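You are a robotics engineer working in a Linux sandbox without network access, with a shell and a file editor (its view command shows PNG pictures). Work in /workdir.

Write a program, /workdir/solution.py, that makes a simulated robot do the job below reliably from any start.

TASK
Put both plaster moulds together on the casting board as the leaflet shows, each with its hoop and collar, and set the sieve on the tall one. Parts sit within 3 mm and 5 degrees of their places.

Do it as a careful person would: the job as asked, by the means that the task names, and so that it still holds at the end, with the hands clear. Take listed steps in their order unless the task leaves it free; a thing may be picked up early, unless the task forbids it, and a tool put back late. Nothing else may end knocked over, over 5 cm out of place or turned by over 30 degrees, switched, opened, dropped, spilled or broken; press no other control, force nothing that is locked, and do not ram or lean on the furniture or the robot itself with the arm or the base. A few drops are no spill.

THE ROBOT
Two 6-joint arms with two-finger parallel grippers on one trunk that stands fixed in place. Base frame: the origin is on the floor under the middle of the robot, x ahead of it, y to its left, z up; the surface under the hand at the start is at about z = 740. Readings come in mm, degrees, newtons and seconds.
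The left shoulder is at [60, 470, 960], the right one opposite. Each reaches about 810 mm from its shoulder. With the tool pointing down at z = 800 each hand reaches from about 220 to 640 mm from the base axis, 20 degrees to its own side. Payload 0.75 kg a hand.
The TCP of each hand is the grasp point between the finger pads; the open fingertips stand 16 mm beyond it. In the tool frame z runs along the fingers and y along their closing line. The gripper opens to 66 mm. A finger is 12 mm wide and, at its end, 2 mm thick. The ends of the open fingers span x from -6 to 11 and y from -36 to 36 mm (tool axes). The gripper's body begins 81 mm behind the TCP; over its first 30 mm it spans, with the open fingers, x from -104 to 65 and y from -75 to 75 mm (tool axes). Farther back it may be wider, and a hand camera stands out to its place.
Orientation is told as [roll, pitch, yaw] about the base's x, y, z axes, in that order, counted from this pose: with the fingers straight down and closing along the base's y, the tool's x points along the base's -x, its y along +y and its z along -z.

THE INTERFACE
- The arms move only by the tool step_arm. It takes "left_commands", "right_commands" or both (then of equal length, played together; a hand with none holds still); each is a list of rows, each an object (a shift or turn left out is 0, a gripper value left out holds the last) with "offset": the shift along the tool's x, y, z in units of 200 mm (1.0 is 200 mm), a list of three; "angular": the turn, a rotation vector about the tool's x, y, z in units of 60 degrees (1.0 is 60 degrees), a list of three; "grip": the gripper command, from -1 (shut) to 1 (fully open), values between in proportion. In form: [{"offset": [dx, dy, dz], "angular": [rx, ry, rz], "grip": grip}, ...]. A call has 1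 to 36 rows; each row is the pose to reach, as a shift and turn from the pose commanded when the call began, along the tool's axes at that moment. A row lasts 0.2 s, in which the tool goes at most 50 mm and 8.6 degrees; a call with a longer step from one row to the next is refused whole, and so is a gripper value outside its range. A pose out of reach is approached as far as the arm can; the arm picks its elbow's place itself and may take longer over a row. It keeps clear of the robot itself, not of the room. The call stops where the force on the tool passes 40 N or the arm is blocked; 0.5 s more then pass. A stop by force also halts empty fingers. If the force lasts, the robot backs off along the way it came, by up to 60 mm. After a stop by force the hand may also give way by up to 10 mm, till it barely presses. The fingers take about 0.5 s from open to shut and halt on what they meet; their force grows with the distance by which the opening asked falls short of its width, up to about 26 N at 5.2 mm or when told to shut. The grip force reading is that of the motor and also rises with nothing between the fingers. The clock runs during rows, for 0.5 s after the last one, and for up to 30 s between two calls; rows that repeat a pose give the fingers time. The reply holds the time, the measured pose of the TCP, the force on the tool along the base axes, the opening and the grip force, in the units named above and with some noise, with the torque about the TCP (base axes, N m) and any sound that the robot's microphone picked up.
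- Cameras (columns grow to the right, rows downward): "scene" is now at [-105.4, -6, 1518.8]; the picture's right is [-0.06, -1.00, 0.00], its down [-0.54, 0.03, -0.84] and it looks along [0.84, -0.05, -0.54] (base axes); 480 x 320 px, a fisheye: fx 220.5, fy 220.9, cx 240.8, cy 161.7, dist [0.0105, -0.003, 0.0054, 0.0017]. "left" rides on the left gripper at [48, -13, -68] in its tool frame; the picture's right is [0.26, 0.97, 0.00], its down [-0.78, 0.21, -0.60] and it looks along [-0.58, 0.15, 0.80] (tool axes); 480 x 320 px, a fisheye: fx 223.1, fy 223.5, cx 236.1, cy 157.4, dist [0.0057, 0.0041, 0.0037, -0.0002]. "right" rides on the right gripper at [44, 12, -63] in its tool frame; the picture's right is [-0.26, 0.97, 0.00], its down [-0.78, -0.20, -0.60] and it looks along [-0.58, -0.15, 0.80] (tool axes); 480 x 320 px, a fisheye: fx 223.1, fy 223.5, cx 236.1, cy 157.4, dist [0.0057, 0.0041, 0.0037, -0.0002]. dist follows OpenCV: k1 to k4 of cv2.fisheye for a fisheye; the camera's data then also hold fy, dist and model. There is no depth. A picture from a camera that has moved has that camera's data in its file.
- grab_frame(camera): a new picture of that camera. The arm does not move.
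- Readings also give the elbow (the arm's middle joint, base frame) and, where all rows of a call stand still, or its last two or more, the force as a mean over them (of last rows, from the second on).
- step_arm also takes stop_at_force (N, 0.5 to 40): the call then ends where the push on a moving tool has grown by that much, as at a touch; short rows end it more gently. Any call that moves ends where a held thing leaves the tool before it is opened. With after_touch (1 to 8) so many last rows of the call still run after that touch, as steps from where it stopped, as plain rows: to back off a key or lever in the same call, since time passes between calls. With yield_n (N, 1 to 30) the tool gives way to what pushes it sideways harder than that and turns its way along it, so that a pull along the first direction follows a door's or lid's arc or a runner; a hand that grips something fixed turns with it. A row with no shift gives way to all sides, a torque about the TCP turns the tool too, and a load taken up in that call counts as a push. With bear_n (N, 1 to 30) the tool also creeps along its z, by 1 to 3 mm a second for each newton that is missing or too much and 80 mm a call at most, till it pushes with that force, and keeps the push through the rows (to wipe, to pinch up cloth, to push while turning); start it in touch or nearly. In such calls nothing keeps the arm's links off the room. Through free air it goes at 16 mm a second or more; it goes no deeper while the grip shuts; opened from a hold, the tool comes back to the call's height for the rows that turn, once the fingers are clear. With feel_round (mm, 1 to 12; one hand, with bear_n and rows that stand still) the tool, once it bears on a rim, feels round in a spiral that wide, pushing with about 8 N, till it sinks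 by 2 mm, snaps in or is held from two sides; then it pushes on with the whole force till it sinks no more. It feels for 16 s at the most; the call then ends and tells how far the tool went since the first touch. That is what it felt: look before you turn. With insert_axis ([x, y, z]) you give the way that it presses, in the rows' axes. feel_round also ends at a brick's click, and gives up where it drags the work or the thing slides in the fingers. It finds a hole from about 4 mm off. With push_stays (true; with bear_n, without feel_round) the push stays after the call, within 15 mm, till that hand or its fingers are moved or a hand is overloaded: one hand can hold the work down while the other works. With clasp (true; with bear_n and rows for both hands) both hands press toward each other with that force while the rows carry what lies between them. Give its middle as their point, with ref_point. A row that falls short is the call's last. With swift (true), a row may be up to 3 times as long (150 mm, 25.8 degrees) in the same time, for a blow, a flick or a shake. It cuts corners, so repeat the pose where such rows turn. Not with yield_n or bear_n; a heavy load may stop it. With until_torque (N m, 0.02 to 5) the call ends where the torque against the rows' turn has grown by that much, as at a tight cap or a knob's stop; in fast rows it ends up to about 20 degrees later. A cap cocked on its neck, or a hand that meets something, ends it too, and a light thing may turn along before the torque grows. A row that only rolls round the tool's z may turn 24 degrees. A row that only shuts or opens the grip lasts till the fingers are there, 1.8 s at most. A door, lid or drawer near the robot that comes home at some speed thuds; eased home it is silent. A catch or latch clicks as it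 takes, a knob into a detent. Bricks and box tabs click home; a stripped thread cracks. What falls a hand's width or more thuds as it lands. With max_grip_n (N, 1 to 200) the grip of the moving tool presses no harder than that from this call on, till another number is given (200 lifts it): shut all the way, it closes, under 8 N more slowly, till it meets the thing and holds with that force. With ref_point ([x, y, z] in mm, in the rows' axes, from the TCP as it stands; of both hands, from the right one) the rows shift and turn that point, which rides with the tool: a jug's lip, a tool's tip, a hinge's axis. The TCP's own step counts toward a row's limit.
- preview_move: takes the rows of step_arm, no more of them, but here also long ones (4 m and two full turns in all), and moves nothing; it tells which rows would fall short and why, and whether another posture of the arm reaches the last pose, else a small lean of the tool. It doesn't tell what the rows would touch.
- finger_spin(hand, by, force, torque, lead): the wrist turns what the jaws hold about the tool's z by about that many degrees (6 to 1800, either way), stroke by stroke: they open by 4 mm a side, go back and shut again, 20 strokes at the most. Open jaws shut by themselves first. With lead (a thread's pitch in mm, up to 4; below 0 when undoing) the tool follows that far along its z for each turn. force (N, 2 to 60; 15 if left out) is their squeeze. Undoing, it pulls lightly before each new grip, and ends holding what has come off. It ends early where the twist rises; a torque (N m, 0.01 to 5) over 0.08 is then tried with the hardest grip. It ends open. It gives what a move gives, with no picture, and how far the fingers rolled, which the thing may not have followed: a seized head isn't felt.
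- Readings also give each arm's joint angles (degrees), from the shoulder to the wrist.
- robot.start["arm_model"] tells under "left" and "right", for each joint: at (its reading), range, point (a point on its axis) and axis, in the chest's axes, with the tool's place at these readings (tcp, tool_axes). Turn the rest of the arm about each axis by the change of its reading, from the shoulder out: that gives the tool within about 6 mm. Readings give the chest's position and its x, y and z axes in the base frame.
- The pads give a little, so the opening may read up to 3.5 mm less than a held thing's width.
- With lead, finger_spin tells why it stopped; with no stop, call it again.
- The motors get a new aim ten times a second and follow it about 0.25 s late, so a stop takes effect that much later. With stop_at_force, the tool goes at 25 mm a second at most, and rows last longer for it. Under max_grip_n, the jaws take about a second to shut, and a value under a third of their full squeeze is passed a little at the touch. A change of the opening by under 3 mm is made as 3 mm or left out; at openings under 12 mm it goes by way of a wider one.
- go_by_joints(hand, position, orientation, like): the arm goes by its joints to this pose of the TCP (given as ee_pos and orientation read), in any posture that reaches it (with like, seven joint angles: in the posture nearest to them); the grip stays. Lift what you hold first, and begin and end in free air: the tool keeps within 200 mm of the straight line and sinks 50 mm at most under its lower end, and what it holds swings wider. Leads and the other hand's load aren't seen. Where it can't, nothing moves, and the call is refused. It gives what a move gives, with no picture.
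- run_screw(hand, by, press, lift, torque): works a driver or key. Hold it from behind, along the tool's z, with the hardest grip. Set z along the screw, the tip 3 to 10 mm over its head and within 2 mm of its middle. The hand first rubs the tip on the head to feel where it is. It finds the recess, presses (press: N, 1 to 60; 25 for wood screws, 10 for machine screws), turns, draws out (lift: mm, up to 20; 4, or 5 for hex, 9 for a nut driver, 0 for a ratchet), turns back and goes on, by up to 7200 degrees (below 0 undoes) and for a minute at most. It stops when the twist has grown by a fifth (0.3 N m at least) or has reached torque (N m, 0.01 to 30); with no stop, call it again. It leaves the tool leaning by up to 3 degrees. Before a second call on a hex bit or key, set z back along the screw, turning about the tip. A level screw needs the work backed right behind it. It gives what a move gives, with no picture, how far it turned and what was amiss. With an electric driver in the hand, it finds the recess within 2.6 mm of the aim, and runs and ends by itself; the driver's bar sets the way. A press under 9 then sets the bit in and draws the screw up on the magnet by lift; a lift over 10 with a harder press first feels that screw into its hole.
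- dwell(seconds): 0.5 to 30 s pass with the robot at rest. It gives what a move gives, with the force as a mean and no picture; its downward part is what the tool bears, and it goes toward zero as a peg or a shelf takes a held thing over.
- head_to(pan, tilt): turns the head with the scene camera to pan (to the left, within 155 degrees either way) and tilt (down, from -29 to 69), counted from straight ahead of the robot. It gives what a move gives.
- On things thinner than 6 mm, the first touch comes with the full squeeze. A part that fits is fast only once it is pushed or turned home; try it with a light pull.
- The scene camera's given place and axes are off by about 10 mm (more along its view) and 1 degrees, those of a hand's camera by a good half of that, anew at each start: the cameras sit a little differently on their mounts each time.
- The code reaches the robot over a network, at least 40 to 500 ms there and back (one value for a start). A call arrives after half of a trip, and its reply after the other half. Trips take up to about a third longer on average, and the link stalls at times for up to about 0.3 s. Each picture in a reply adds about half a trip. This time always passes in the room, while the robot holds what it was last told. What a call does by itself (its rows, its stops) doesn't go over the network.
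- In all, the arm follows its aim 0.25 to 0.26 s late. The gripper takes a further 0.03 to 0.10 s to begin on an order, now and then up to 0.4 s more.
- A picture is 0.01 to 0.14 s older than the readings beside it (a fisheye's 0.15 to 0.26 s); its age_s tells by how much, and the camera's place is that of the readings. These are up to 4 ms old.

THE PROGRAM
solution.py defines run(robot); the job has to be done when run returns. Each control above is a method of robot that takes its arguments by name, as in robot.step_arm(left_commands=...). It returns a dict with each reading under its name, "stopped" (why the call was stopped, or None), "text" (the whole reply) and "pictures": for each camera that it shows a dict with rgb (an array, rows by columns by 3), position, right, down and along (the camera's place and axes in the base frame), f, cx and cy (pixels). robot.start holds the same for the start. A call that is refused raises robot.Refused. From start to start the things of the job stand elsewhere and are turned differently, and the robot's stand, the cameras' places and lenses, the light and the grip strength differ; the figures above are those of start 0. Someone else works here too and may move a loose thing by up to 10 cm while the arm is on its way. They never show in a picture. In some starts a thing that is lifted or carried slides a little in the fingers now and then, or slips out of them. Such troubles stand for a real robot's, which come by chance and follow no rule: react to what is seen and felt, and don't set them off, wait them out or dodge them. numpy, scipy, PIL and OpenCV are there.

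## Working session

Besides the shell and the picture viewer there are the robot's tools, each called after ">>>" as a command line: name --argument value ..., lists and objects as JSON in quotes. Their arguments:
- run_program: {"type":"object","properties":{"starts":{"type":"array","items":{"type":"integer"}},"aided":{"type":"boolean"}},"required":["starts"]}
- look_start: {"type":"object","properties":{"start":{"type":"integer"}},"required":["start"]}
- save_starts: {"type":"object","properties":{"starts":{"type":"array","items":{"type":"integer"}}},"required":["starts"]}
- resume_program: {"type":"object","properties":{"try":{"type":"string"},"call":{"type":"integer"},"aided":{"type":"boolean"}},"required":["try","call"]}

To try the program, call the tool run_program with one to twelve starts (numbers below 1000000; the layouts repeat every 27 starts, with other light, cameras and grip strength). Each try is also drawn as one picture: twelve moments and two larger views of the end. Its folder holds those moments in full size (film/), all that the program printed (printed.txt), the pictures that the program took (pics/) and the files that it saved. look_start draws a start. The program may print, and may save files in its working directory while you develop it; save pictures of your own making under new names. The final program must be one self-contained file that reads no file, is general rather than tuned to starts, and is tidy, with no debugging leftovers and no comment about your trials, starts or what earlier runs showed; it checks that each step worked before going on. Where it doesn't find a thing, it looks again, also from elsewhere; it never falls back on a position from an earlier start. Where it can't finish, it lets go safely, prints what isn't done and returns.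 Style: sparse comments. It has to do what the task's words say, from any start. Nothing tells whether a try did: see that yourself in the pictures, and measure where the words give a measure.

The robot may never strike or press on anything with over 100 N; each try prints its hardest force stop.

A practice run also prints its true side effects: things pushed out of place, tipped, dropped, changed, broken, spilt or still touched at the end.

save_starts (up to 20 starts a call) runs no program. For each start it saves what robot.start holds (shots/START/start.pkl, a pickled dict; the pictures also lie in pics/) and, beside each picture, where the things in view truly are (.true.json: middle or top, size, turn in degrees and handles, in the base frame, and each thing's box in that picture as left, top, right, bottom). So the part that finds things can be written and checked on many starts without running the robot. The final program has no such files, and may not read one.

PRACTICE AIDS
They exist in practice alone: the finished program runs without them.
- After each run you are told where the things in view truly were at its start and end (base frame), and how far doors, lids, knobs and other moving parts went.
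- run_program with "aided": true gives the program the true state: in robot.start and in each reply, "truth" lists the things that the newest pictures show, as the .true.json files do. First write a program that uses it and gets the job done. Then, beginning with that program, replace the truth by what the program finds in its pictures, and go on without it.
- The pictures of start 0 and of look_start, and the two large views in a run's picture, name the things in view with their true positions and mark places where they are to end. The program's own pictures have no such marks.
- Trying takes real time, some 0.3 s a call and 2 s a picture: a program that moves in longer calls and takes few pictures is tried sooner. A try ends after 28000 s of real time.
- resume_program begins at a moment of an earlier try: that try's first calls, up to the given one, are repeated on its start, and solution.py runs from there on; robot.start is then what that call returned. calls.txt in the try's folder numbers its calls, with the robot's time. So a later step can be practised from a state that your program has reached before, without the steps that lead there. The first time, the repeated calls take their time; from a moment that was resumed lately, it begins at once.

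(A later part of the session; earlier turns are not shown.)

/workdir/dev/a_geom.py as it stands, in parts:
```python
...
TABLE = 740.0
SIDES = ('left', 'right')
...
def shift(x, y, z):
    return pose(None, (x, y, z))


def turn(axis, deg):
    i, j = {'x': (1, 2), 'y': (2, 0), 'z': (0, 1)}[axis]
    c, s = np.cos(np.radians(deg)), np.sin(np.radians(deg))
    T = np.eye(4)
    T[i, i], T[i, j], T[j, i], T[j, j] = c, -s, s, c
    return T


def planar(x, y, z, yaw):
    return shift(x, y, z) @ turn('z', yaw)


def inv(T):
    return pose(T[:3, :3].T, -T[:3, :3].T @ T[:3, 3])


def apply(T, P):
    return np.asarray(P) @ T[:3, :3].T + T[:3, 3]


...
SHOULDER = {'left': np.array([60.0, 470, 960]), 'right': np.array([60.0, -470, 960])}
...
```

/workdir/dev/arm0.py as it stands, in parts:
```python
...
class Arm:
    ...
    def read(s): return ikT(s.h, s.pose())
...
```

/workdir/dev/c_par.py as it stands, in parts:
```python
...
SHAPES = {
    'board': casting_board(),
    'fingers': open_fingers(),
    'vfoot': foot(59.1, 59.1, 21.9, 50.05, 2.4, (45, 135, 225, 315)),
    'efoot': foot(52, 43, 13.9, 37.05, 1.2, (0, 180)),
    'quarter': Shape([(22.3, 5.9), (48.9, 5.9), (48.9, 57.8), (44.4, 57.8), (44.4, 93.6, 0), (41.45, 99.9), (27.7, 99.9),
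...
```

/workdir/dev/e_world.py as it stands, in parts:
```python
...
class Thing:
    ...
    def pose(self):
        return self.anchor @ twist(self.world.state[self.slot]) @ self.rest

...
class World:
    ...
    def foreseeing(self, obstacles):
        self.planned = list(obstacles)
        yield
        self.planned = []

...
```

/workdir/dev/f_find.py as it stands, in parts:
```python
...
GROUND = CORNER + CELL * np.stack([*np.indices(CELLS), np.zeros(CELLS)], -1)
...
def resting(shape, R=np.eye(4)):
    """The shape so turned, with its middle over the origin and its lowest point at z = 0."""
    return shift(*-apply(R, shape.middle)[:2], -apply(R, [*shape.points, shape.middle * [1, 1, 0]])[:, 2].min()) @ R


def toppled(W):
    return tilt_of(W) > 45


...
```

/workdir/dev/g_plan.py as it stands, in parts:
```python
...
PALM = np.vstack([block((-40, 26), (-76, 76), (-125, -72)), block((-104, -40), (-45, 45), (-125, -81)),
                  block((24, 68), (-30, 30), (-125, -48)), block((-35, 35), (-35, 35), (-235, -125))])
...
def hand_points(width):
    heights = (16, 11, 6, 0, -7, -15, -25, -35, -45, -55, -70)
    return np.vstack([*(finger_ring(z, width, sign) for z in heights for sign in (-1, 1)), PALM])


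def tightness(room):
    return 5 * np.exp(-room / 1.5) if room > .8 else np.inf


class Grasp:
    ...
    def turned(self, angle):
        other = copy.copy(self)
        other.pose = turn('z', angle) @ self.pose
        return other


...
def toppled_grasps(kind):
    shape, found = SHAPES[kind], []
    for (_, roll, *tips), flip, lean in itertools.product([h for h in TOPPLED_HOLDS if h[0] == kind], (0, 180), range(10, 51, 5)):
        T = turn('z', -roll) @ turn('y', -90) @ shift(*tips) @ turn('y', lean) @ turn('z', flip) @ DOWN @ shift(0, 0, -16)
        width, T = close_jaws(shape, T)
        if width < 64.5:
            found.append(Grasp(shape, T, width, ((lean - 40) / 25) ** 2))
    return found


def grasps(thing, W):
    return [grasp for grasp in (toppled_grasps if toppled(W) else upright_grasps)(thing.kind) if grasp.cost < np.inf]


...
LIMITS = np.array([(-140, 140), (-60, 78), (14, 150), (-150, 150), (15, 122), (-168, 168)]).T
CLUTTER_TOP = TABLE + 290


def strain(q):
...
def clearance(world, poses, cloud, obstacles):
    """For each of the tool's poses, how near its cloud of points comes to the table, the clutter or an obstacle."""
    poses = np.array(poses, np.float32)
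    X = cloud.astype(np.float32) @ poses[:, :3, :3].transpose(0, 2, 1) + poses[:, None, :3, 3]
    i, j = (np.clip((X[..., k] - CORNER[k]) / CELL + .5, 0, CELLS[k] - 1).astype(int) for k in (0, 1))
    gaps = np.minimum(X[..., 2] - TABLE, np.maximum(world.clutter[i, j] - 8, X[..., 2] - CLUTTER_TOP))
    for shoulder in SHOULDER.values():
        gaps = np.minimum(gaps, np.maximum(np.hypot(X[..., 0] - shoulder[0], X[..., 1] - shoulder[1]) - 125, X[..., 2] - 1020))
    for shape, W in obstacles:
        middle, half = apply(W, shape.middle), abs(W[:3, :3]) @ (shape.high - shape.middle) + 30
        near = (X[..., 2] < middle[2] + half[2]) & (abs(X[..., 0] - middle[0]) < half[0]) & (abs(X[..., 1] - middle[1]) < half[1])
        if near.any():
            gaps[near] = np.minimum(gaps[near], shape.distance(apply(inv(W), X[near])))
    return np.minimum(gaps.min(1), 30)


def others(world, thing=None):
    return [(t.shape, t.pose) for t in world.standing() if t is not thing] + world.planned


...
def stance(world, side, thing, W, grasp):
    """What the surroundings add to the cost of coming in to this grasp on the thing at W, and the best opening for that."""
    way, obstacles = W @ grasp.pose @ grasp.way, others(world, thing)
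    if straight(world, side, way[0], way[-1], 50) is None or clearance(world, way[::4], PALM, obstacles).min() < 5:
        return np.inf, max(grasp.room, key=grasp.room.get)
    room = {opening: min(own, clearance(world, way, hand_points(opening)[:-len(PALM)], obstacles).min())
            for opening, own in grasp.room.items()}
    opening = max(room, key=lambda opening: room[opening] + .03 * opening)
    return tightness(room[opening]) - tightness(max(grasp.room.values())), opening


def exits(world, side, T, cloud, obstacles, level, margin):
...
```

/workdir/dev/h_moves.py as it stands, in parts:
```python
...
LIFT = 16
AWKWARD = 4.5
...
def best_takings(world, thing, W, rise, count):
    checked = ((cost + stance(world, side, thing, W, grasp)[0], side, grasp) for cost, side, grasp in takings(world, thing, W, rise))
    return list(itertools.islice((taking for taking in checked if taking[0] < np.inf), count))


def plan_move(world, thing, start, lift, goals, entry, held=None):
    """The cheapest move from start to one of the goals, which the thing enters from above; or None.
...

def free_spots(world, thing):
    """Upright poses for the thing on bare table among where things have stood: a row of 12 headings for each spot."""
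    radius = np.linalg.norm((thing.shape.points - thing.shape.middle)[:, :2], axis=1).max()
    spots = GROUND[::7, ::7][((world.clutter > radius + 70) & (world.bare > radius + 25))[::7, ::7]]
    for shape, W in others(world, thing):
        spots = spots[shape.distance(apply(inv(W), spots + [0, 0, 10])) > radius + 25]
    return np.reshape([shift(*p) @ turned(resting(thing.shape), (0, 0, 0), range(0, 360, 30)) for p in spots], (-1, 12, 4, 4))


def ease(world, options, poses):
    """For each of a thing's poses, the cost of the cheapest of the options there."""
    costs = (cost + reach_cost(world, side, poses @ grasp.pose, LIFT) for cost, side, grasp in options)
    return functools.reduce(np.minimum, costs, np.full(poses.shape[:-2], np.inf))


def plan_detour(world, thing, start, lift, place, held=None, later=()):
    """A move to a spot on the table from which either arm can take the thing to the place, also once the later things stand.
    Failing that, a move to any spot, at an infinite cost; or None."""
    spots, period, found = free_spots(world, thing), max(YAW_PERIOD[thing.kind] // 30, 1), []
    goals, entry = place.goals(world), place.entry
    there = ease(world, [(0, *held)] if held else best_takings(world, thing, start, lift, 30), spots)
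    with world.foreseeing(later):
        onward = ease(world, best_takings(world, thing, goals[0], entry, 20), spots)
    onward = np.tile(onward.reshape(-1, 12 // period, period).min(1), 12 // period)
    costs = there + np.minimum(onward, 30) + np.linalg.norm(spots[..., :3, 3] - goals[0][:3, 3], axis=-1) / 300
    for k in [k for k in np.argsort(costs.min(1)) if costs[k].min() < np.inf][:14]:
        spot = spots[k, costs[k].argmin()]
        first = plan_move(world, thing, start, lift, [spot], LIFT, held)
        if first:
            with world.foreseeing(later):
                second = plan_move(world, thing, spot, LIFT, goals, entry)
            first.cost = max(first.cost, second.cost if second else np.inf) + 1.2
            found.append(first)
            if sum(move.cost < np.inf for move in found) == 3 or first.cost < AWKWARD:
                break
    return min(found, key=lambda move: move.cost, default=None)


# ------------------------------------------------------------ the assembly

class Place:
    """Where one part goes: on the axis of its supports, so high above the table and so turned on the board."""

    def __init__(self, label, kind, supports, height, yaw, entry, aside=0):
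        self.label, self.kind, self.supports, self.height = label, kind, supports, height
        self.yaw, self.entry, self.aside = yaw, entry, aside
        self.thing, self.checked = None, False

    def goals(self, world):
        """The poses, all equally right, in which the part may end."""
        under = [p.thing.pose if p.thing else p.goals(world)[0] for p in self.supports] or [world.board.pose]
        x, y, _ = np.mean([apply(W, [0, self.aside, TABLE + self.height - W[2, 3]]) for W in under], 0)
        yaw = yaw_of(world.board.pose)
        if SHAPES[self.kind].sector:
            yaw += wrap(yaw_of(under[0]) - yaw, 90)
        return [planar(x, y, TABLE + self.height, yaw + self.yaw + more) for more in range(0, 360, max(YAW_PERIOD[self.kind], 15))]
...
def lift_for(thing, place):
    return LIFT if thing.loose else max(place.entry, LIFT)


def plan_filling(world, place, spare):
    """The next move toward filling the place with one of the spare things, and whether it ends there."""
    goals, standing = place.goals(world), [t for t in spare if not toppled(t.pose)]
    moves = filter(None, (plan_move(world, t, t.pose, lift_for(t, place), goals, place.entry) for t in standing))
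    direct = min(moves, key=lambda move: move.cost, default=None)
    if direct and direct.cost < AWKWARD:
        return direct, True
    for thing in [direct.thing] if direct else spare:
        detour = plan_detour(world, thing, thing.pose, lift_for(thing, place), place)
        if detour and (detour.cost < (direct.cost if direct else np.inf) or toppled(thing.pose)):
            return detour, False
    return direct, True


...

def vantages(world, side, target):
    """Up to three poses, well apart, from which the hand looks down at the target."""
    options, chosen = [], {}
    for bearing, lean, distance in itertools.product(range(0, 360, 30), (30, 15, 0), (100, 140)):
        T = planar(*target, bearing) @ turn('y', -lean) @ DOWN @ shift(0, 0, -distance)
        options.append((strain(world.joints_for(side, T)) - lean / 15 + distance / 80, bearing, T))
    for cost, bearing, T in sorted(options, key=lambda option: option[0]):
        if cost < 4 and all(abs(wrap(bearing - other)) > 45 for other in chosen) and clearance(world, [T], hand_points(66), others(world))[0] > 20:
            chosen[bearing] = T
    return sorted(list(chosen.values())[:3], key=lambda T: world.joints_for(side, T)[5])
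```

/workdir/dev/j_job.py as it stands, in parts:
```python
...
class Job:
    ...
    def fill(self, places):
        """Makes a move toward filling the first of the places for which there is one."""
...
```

```bash
cd /workdir/dev; export OMP_NUM_THREADS=1 OPENBLAS_NUM_THREADS=1; python3 - <<'EOF'
def edit(f,*pairs):
    s=open(f).read()
    for a,b in pairs:
        assert s.count(a)==1,(f,a,s.count(a))
        s=s.replace(a,b)
    open(f,'w').write(s)
edit('g_plan.py',
("CLUTTER_TOP = TABLE + 290\n","CLUTTER_TOP = TABLE + 290\nCHEST_FRONT, CHEST_TOP = 160, 960\n"),
("    for shoulder in SHOULDER.values():\n","    gaps = np.minimum(gaps, np.maximum(X[..., 0] - CHEST_FRONT, X[..., 2] - CHEST_TOP))\n    for shoulder in SHOULDER.values():\n"),
("""    room = {opening: min(own, clearance(world, way, hand_points(opening)[:-len(PALM)], obstacles).min())
            for opening, own in grasp.room.items()}
    opening = max(room, key=lambda opening: room[opening] + .03 * opening)
    return tightness(room[opening]) - tightness(max(grasp.room.values())), opening
""","""    room = {opening: min(own, clearance(world, way, hand_points(opening)[:-len(PALM)], obstacles).min())
            for opening, own in grasp.room.items()}
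    opening = max(room, key=lambda opening: room[opening] + .03 * opening)
    shut = clearance(world, way[:1], hand_points(round(grasp.width))[:-len(PALM)], obstacles)[0]
    return tightness(min(room[opening], shut)) - tightness(max(grasp.room.values())), opening
"""),
("range(10, 51, 5)):","(-30, -15, 0, *range(10, 51, 5))):"),
("((lean - 40) / 25) ** 2","((lean - 35) / 40) ** 2"),
)
s=open('h_moves.py').read()
a=s.index('def free_spots'); b=s.index('def ease')
s=s[:a]+'''def free_spots(world, thing, rest):
    """Poses for the thing, resting so, on bare table among where things have stood: a row of 12 headings for each spot."""
    radius = np.linalg.norm(apply(rest, thing.shape.points)[:, :2], axis=1).max()
    spots = GROUND[::7, ::7][((world.clutter > radius + 70) & (world.bare > radius + 25))[::7, ::7]]
    for shape, W in others(world, thing):
        spots = spots[shape.distance(apply(inv(W), spots + [0, 0, 10])) > radius + 25]
    return np.reshape([shift(*p) @ turned(rest, (0, 0, 0), range(0, 360, 30)) for p in spots], (-1, 12, 4, 4))


'''+s[b:]
open('h_moves.py','w').write(s)
edit('h_moves.py',
("free_spots(world, thing), max(","free_spots(world, thing, resting(thing.shape)), max("),
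("""    return min(found, key=lambda move: move.cost, default=None)

""",'''    return min(found, key=lambda move: move.cost, default=None)


def plan_turning(world, thing, start, place, held=None):
    """A move that leaves a toppled thing lying on its back or its face, where and how it is easiest to stand up; or None."""
    spots = free_spots(world, thing, resting(thing.shape, turn('y', 90) @ turn('z', 180 * (start[2, 0] > 0))))
    if not len(spots):
        return None
    there = ease(world, [(0, *held)] if held else best_takings(world, thing, start, LIFT, 30), spots)
    raising = [(grasp.cost, side, grasp) for grasp in grasps(thing, spots[0, 0]) for side in SIDES
               if grasp.pose[2, 2] < -.6 and (spots[0, 0] @ grasp.pose)[2, 2] < -.6]
    costs = there + ease(world, raising, spots)
    for k in [k for k in np.argsort(costs.min(1)) if costs[k].min() < np.inf][:10]:
        spot = spots[k, costs[k].argmin()]
        move = plan_move(world, thing, start, LIFT, [spot], LIFT, held)
        if move and plan_detour(world, thing, spot, LIFT, place):
            return move
    return None

'''),
)
s=open('h_moves.py').read()
a=s.index('def plan_filling'); b=s.index('def vantages')
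s=s[:a]+'''def plan_raising(world, thing, place, later=()):
    """The next move toward standing a toppled thing up; or None."""
    return plan_detour(world, thing, thing.pose, LIFT, place, later=later) or plan_turning(world, thing, thing.pose, place)


def plan_filling(world, place, spare):
    """The next move toward filling the place with one of the spare things, and whether it ends there."""
    goals, standing = place.goals(world), [t for t in spare if not toppled(t.pose)]
    moves = filter(None, (plan_move(world, t, t.pose, lift_for(t, place), goals, place.entry) for t in standing))
    direct = min(moves, key=lambda move: move.cost, default=None)
    if direct and direct.cost < AWKWARD + 2 * direct.thing.detours:
        return direct, True
    for thing in [direct.thing] if direct else standing:
        detour = plan_detour(world, thing, thing.pose, lift_for(thing, place), place)
        if detour and detour.cost < (direct.cost if direct else np.inf):
            return detour, False
    if direct:
        return direct, True
    return next(filter(None, (plan_raising(world, t, place) for t in spare if toppled(t.pose))), None), False


def place_for(places, thing):
    """The last of the open places that the thing may come to fill."""
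    return [p for p in places if p.kind == thing.kind and not p.thing][-1]


def plan_staging(world, places, thing):
    """A move to a better spot for a part that has toppled, or that the moulds would hem in by its turn; or None."""
    place = place_for(places, thing)
    later = [(SHAPES[p.kind], p.goals(world)[0]) for p in places[:places.index(place)] if not p.thing]
    if toppled(thing.pose):
        return plan_raising(world, thing, place, later)

    def cost():
        return min((taking[0] for taking in best_takings(world, thing, thing.pose, LIFT, 8)), default=np.inf)
    with world.foreseeing(later):
        then = cost()
    detour = plan_detour(world, thing, thing.pose, LIFT, place, later=later) if then > max(cost() + .2, 3.5) else None
    return detour if detour and detour.cost < then + 3 else None


def plan_clearing(world, places, spare, points):
    """A move that takes the spare thing nearest to any of the points out of the way; or None."""
    def distance(thing):
        return min(np.hypot(*(thing.middle - point)[:2]) for point in points)
    for thing in sorted((t for t in spare if distance(t) < 170 and t.detours < 2), key=distance):
        place = place_for(places, thing)
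        posts = [(SHAPES['vfoot'], planar(*point[:2], TABLE, 0)) for point in points]
        with world.foreseeing(posts):
            spots = free_spots(world, thing, resting(thing.shape))
        if move := plan_detour(world, thing, thing.pose, lift_for(thing, place), place, spots=spots):
            return move
    return None


'''+s[b:]
open('h_moves.py','w').write(s)
EOF
grep -n "def plan_detour" -A8 h_moves.py
```

```text
82:def plan_detour(world, thing, start, lift, place, held=None, later=()):
83-    """A move to a spot on the table from which either arm can take the thing to the place, also once the later things stand.
84-    Failing that, a move to any spot, at an infinite cost; or None."""
85-    spots, period, found = free_spots(world, thing, resting(thing.shape)), max(YAW_PERIOD[thing.kind] // 30, 1), []
86-    goals, entry = place.goals(world), place.entry
87-    there = ease(world, [(0, *held)] if held else best_takings(world, thing, start, lift, 30), spots)
88-    with world.foreseeing(later):
89-        onward = ease(world, best_takings(world, thing, goals[0], entry, 20), spots)
90-    onward = np.tile(onward.reshape(-1, 12 // period, period).min(1), 12 // period)
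```

```bash
cd /workdir/dev; ls; wc -l a_geom.py b_shape.py c_par.py d_view.py e_world.py f_find.py g_plan.py h_moves.py i_arm.py j_see.py j_job.py; cat build.py
```

```text
a_geom.py
arm0.py
b_shape.py
b_shape_old.py
ba_off.py
base0.py
build.py
c_par.py
c_par_old.py
d_view.py
devkit.py
ds.py
e_world.py
est.py
ex1.py
ex2.py
ex3.py
ex4.py
ex5.py
ex6.py
ex7.py
ex8.py
ex9.py
f_find.py
fitshape.py
g_plan.py
h_moves.py
i_arm.py
j_job.py
j_job_v1.py.bak
j_see.py
kin0.py
ld.py
mkpar.py
off.py
off2.py
off3.py
old6
old8
par.json
par2.json
par3.json
par3_ctx5.json
par3_good.json
par4.json
parts_par.py
plot.py
replay.py
seg.sh
shapes0.py
sheet.py
show.py
summ.py
sw.py
t1.py
t10.py
t11.py
t12.py
t13.py
t14.py
t15.py
t16.py
t17.py
t18.py
t19.py
t2.py
t20.py
t21.py
t22.py
t23.py
t24.py
t25.py
t26.py
t27.py
t28.py
t29.py
t3.py
t30.py
t31.py
t32.py
t33.py
t34.py
t35.py
t36.py
t37.py
t38.py
t39.py
t4.py
t40.py
t41.py
t42.py
t43.py
t44.py
t45.py
t46.py
t47.py
t48.py
t49.py
t5.py
t50.py
t51.py
t6.py
t7.py
t8.py
t9.py
truecam.py
vis0.py
x_body.py
x_grip.py
z_dev.py
  119 a_geom.py
  105 b_shape.py
   65 c_par.py
  106 d_view.py
  211 e_world.py
  201 f_find.py
  217 g_plan.py
  231 h_moves.py
  194 i_arm.py
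   80 j_see.py
  381 j_job.py
 1910 total
import sys,re
mods='a_geom b_shape c_par d_view e_world f_find g_plan h_moves i_arm j_see j_job'.split()+([] if 'final' in sys.argv else ['devkit','z_dev']+sys.argv[1:])
out=''
for m in mods:
    s=re.sub(r'^from ([a-z]_\w+|devkit) import \*\n','',open(f'/workdir/dev/{m}.py').read(),flags=re.M)
    out+=('\n#DEV\n' if m=='devkit' else '')+s
open('/workdir/solution.py','w').write(out)
```

```bash
cd /workdir/dev; cat j_job.py
```

```text
from j_see import *


# ----------------------------------------------------------------- the job

# x, y, z, heading and lean of the left hand's views of the table; the right one's are mirrored.
SURVEY = [(440, 90, 975, 0, 0), (440, 190, 960, -90, 12), (500, 70, 960, -160, 22), (310, 100, 1000, 10, -5),
          (540, 170, 965, 15, 15), (330, 400, 985, 10, -10), (530, 420, 970, 0, 0), (480, 560, 975, -80, 0)]
MOST_TURNS, MOST_TROUBLES, MOST_SWEEPS = 120, 14, 8


def viewpoint(side, x, y, z, heading, lean):
    bearing = np.degrees(np.arctan2(y - SHOULDER[side][1], x - SHOULDER[side][0]))
    return planar(x, y, z, bearing) @ turn('y', -lean) @ turn('z', heading - bearing) @ DOWN


class Job:
    def __init__(self, robot):
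        self.robot, self.steps = robot, leaflet()
        self.places = [place for step in self.steps for place in step]
        self.world = self.new_world()
        self.arms = {side: Arm(robot, self.world, side) for side in SIDES}
        self.sweeps, self.reviewed, self.unstaged, self.hints, self.sought = 0, False, [], [], set()
        self.move, self.attempt, self.free_height = None, None, 0

    def new_world(self):
        return World(['board', 'fingers', 'fingers', *(place.kind for place in self.places)])

    def load(self, arm):
        return next((t for t in self.world.parts if t.holder == arm.side), None)

    def spare(self):
        return [t for t in self.world.parts if t.known and all(t is not place.thing for place in self.places)]

    def missing(self):
        return {t for t in self.world.parts if not t.known}

    def uppermost(self):
        """The filled places that carry nothing."""
        return [p for p in self.places if p.thing and not any(q.thing and p in q.supports for q in self.places)]

    # Seeing

    def picture(self, name):
        reply = self.robot.dwell(seconds=1.0)
        for arm in self.arms.values():
            arm.note(reply)
        picture = self.robot.grab_frame(camera=name)['pictures'][name]
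        view = View(name, picture, self.arms[name].mount, self.arms[name].width) if name in SIDES else View(name, picture)
        self.world.mask(view)
        return view

    def look(self, arm, reaches=FINE, released=None, goal=None):
        view = self.picture(arm.side)
        if released:
            refit_set(self.world, [view], released, goal)
        observe(self.world, view, reaches)
        arm.play = view.play
        if self.load(arm) and arm.width < 1:
            raise Trouble(f'the {self.load(arm).kind} has slipped out of the fingers')
        return view

    def sweep(self):
        """Pictures of the whole table from the head and from both hands, from somewhat other places each time."""
        dx, dy, dz = -25 * abs(np.sin(1.1 * self.sweeps)), 30 * np.sin(2.4 * self.sweeps), 10 * (self.sweeps > 0)
        self.robot.head_to(pan=dy / 4, tilt=50)
        self.sweeps += 1
        views = [self.picture('scene')]
        for (side, arm), sign in zip(self.arms.items(), (1, -1)):
            arm.grip(66)
            for x, y, z, heading, lean in SURVEY:
                arm.follow([arm.joints, inverse(side, viewpoint(side, x + dx, sign * (y + dy), z + dz, sign * heading, lean))], FAST)
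                views.append(self.picture(side))
            arm.follow([arm.joints, PARK], FAST)
        return views

    def survey(self):
        self.world = self.new_world()
        for arm in self.arms.values():
            arm.world = self.world
            arm.follow([arm.joints, PARK], FAST)
        views = self.sweep()
        if not calibrate(self.world, views):
            raise Trouble('the casting board was not found')
        find(self.world, views)
        self.world.commit()
        map_ground(self.world, views)
        self.unstaged = self.spare()

    def search(self):
        """Looks the table over again for what is missing or has moved."""
        world = self.world
        for arm in self.arms.values():
            self.park(arm)
        views = self.sweep()
        world.age()
        world.adjust({view: in_sight(world, view) for view in views})
        for thing in self.spare():
            agreed, seen = tally(world, best_views(world, views, thing, thing.pose), thing, None)
            if agreed < .3 * seen:
                self.hints.append((thing.kind, thing.pose))
                thing.lose()
        world.revert()
        missing = self.missing()
        seats = [(p.kind, p.goals(world)[0]) for p in self.places if not p.thing and all(q.thing for q in p.supports)]
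        find(world, views, self.hints + seats)
        world.commit()
        map_ground(world, views)
        self.sought = self.missing()
        self.unstaged += missing - self.sought

    def inspect(self, place):
        """Looks at the doubtful parts of one mould from several sides, and reopens the places of those that sit wrong."""
        world, target = self.world, place.thing.middle
        places = [p for p in self.places if p.thing and not p.checked and np.hypot(*(p.thing.middle - target)[:2]) < 80]
        poses = {side: vantages(world, side, np.mean([p.thing.middle for p in places], 0)) for side in SIDES}
        arm = max(self.arms.values(), key=lambda arm: (len(poses[arm.side]), not arm.parked))
        self.make_way(arm)
        views = []
        for T in poses[arm.side]:
            with contextlib.suppress(NoWay):
                self.travel(arm, T)
                arm.grip(66)
                views.append(self.look(arm))
        if not views:
            raise Trouble(f'found no view of the {place.label}')
        for p in places:
            refit_set(world, views, p.thing, p.goal_near(world, p.thing.pose), 2 * SET_DOWN)
            agreed, seen = tally(world, views, p.thing, None)
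            if agreed < .25 * seen:
                self.hints.append((p.kind, p.thing.pose))
                p.thing.lose()
            if p.thing.known and p.error(world, p.thing) < 1:
                self.accept(p)
            else:
                p.thing = None
        if not all(p.thing for p in places):
            raise Trouble('not sitting right: ' + ', '.join(p.label for p in places if not p.thing))

    def accept(self, place):
        place.checked = True
        if place.thing.shape.sector:
            place.thing.put(place.goals(self.world)[0], SEATED)

    # Moving

    def travel(self, arm, T, descend=True):
        """Takes the hand to T, or to above it; high over the table while some part's place isn't known."""
        world, thing = self.world, self.load(arm)
        cloud = load_points(thing, thing.pose, arm.width) if thing else hand_points(min(round(arm.width), 66))
        levels = (110, 20) if self.missing() else (20,)
        legs = next(filter(None, (route(world, arm.side, arm.tool, T, cloud, others(world), level) for level in levels)), None)
        if legs is None:
            raise NoWay(f'no clear way for the {arm.side} hand')
        for leg in legs[0] + legs[1] * descend:
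            if abs(leg - leg[0]).max() > .3:
                arm.follow(leg, FAST if leg is legs[0][-1] else 14)

    def park(self, arm):
        if not arm.parked:
            self.travel(arm, self.world.tool(arm.side, PARK))

    def make_way(self, arm):
        for other in self.arms.values():
            if other is not arm:
                self.park(other)

    def lookout(self, arm, T):
        """A pose from which the hand sees the surroundings of T."""
        for distance in (110, 90, 70, 50):
            for U in (T @ shift(0, 0, -distance), shift(0, 0, distance) @ T):
                if strain(self.world.joints_for(arm.side, U)) < 8 and clearance(self.world, [U], hand_points(66), others(self.world))[0] > 14:
                    return U
        return None

    def sight(self, arm, thing, reaches=FINE):
        self.look(arm, reaches)
        if not thing.known:
            raise Trouble(f'the {thing.kind} is not where it was')

    def pick(self, move):
        world, arm, thing, grasp = self.world, self.arms[move.side], move.thing, move.grasp
        self.make_way(arm)
        self.move, self.attempt = move, (arm.side, thing.pose @ grasp.pose)
        above = self.lookout(arm, thing.pose @ grasp.pose)
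        if above is not None:
            self.travel(arm, above)
            arm.grip(66)
            self.sight(arm, thing, WIDE)
        cost, move.opening = stance(world, arm.side, thing, thing.pose, grasp)
        if cost == np.inf:
            raise Trouble(f'no room to take the {thing.kind} that way')
        arm.grip(move.opening)
        self.travel(arm, thing.pose @ grasp.pose @ grasp.way[-1])
        self.sight(arm, thing)
        T = thing.pose @ grasp.pose
        arm.settle(T @ grasp.way[-1], tolerance=1.5)
        arm.line(shift(0, 0, 1) @ T)
        arm.settle(T, tolerance=1.2, height=1.8)
        arm.close(grasp.width)
        if abs(arm.width - grasp.width + 1) > 4 or arm.width < 1:
            raise Trouble(f'the fingers missed the {thing.kind}')
        grab(thing, arm.side, arm.tool, grasp.pose)
        self.free_height = arm.tool[2, 3] + move.lift
        arm.line(shift(0, 0, move.lift + 2) @ arm.tool)
        self.look(arm)

    def seat(self, arm, thing, hand, entry):
        """Lines the held thing up, lowers it and tells whether it went all the way; hand(rise) is the pose for that."""
        def foot():
            return apply(thing.pose, thing.shape.middle * [1, 1, 0])
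        self.look(arm)
        arm.glide(hand(entry))
        arm.settle(hand(entry), foot())
        self.look(arm)
        arm.settle(hand(entry), foot())
        deep = entry > 25
        for rise in (entry - 17, 0) if deep else (0,):
            arm.glide(shift(0, 0, arm.miss(hand(rise + 2.5), foot())[2]) @ arm.tool)
            if not rise and arm.miss(hand(0), foot())[2] < .5:
                arm.line(shift(0, 0, arm.miss(hand(-2), foot())[2]) @ arm.tool, CREEP, free=False)
            self.look(arm)
            miss = arm.miss(hand(rise), foot())
            if miss[2] < (-8 if rise else -3) or np.hypot(*miss[3:5]) > (8 if deep else 4.5):
                return False
        return True

    def put(self, move, place=None):
        """Takes the held thing to its goal in the place or on the table, seats it, lets go and looks at it."""
        world, arm, thing, entry = self.world, self.arms[move.side], move.thing, place.entry if place else LIFT

        def goal():
            return place.goal_near(world, move.goal) if place else move.goal

        def hand(rise, outward=.7):
            return shift(0, 0, rise) @ goal() @ shift(outward * thing.shape.sector, 0, 0) @ inv(thing.pose)
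        self.move, self.attempt = move, (arm.side, hand(0))
        self.travel(arm, hand(entry + 5, 5), descend=False)
        self.look(arm, WIDE)
        self.travel(arm, hand(entry + 5, 5))
        self.free_height = hand(entry + 3)[2, 3]
        for _ in range(4):
            if self.seat(arm, thing, hand, entry):
                break
            arm.line(shift(0, 0, arm.miss(hand(entry + 3), (0, 0, 0))[2]) @ arm.tool, free=False)
        else:
            raise Trouble(f'the {thing.kind} does not go in')
        arm.relax()
        move.opening = stance(world, arm.side, thing, goal(), move.grasp)[1]
        thing.put(arm.tool @ thing.pose, SET_DOWN)
        if place:
            place.thing, place.checked = thing, False
        arm.grip(move.opening)
        above = self.lookout(arm, arm.tool)
        arm.line(arm.tool @ move.grasp.way[-1])
        self.move = self.attempt = None
        if above is not None:
            self.travel(arm, above)
            arm.grip(66)
        agreed, seen = tally(world, [self.look(arm, released=thing, goal=goal())], thing, None)
        if place and not thing.known:
            place.thing = None
        elif place and agreed > .4 * seen + 5 and place.error(world, thing) < .8:
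            self.accept(place)

    # Troubles

    def recover(self):
        """After a trouble, gets the hand free and empty."""
        move, world = self.move, self.world
        if self.attempt:
            world.failed.append(self.attempt)
        self.attempt = None
        for arm in self.arms.values():
            if not arm.synced:
                arm.resync()
        if move is None:
            return
        arm, thing = self.arms[move.side], move.thing
        for place in self.uppermost():
            place.checked &= np.hypot(*(place.thing.middle - arm.tool[:3, 3])[:2]) > 110
        if thing.holder and arm.width > 1:
            self.put_aside(arm, thing, move.grasp)
            return
        if thing.holder:
            self.hints.append((thing.kind, arm.tool @ thing.pose))
            thing.lose()
        self.move = None
        if 1 < arm.width < move.opening - 1:
            arm.grip(move.opening)
        if arm.tool[2, 3] < TABLE + 200:
            arm.line(arm.tool @ move.grasp.way[-1])

    def put_aside(self, arm, thing, grasp):
        rise, self.free_height = self.free_height - arm.tool[2, 3], 0
        if rise > 2:
            arm.line(shift(0, 0, rise) @ arm.tool, free=False)
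        self.look(arm)
        grasp = copy.copy(grasp)
        grasp.pose = inv(thing.pose)
        place = next(p for p in self.places if p.kind == thing.kind and not p.thing)
        move = plan_detour(self.world, thing, arm.tool @ thing.pose, 0, place, (arm.side, grasp))
        if move is None:
            raise Trouble(f'found no spot to set the {thing.kind} down')
        self.put(move)

    def let_go(self, arm, thing):
        """Sets a held thing down on whatever is below it."""
        poses = [shift(0, 0, -drop) @ arm.tool for drop in range(0, 250, 2)]
        gaps = clearance(self.world, poses, load_points(thing, thing.pose, arm.width), others(self.world))
        with contextlib.suppress(Trouble):
            arm.line(poses[np.argmax(gaps < .5)], free=False, stop_at_force=15)
        thing.put(arm.tool @ thing.pose, SET_DOWN)
        arm.grip(min(arm.width + 10, 66))
        arm.line(arm.tool @ shift(0, 0, -45))

    # The order of work

    def advance(self):
        """Does the next thing that there is to do; False once the job is done."""
        world = self.world
        if world.clutter is None:
            self.survey()
        elif place := next((p for p in self.places if p.thing and not p.checked), None):
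            self.inspect(place)
        elif self.missing() - self.sought and self.sweeps < MOST_SWEEPS:
            self.search()
        elif self.unstaged:
            thing = self.unstaged[0]
            if thing in self.spare() and thing.loose and (move := plan_staging(world, self.places, thing)):
                self.pick(move)
                self.put(move)
            self.unstaged.pop(0)
        elif step := next((step for step in self.steps if not all(p.thing for p in step)), None):
            self.fill([p for p in step if not p.thing])
        elif not self.reviewed:
            self.reviewed = True
            for place in self.uppermost():
                place.checked = False
        else:
            return False
        return True

    def fill(self, places):
        """Makes a move toward filling the first of the places for which there is one."""
        for place in places:
            spare = [t for t in self.spare() if t.kind == place.kind]
            place.thing, place.checked = next((t for t in spare if place.error(self.world, t) < .8), None), False
            if place.thing:
                return
            move, final = plan_filling(self.world, place, spare)
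            if move:
                self.pick(move)
                self.put(move, place if final else None)
                return
        self.sought = set()
        raise Trouble(f'found no way to bring the {places[0].label}')

    def run(self):
        troubles = 0
        for _ in range(MOST_TURNS):
            try:
                self.recover()
                if not self.advance():
                    break
            except Trouble as trouble:
                print(trouble)
                troubles += 1
                if troubles == MOST_TROUBLES:
                    break
        for arm in self.arms.values():
            with contextlib.suppress(Trouble):
                if self.load(arm):
                    self.let_go(arm, self.load(arm))
                self.park(arm)
        undone = [place.label for place in self.places if not (place.thing and place.checked)]
        print('Not done: ' + ', '.join(undone) if undone else 'Both moulds are together, with the sieve on the tall one.')


def run(robot):
    Job(robot).run()
```

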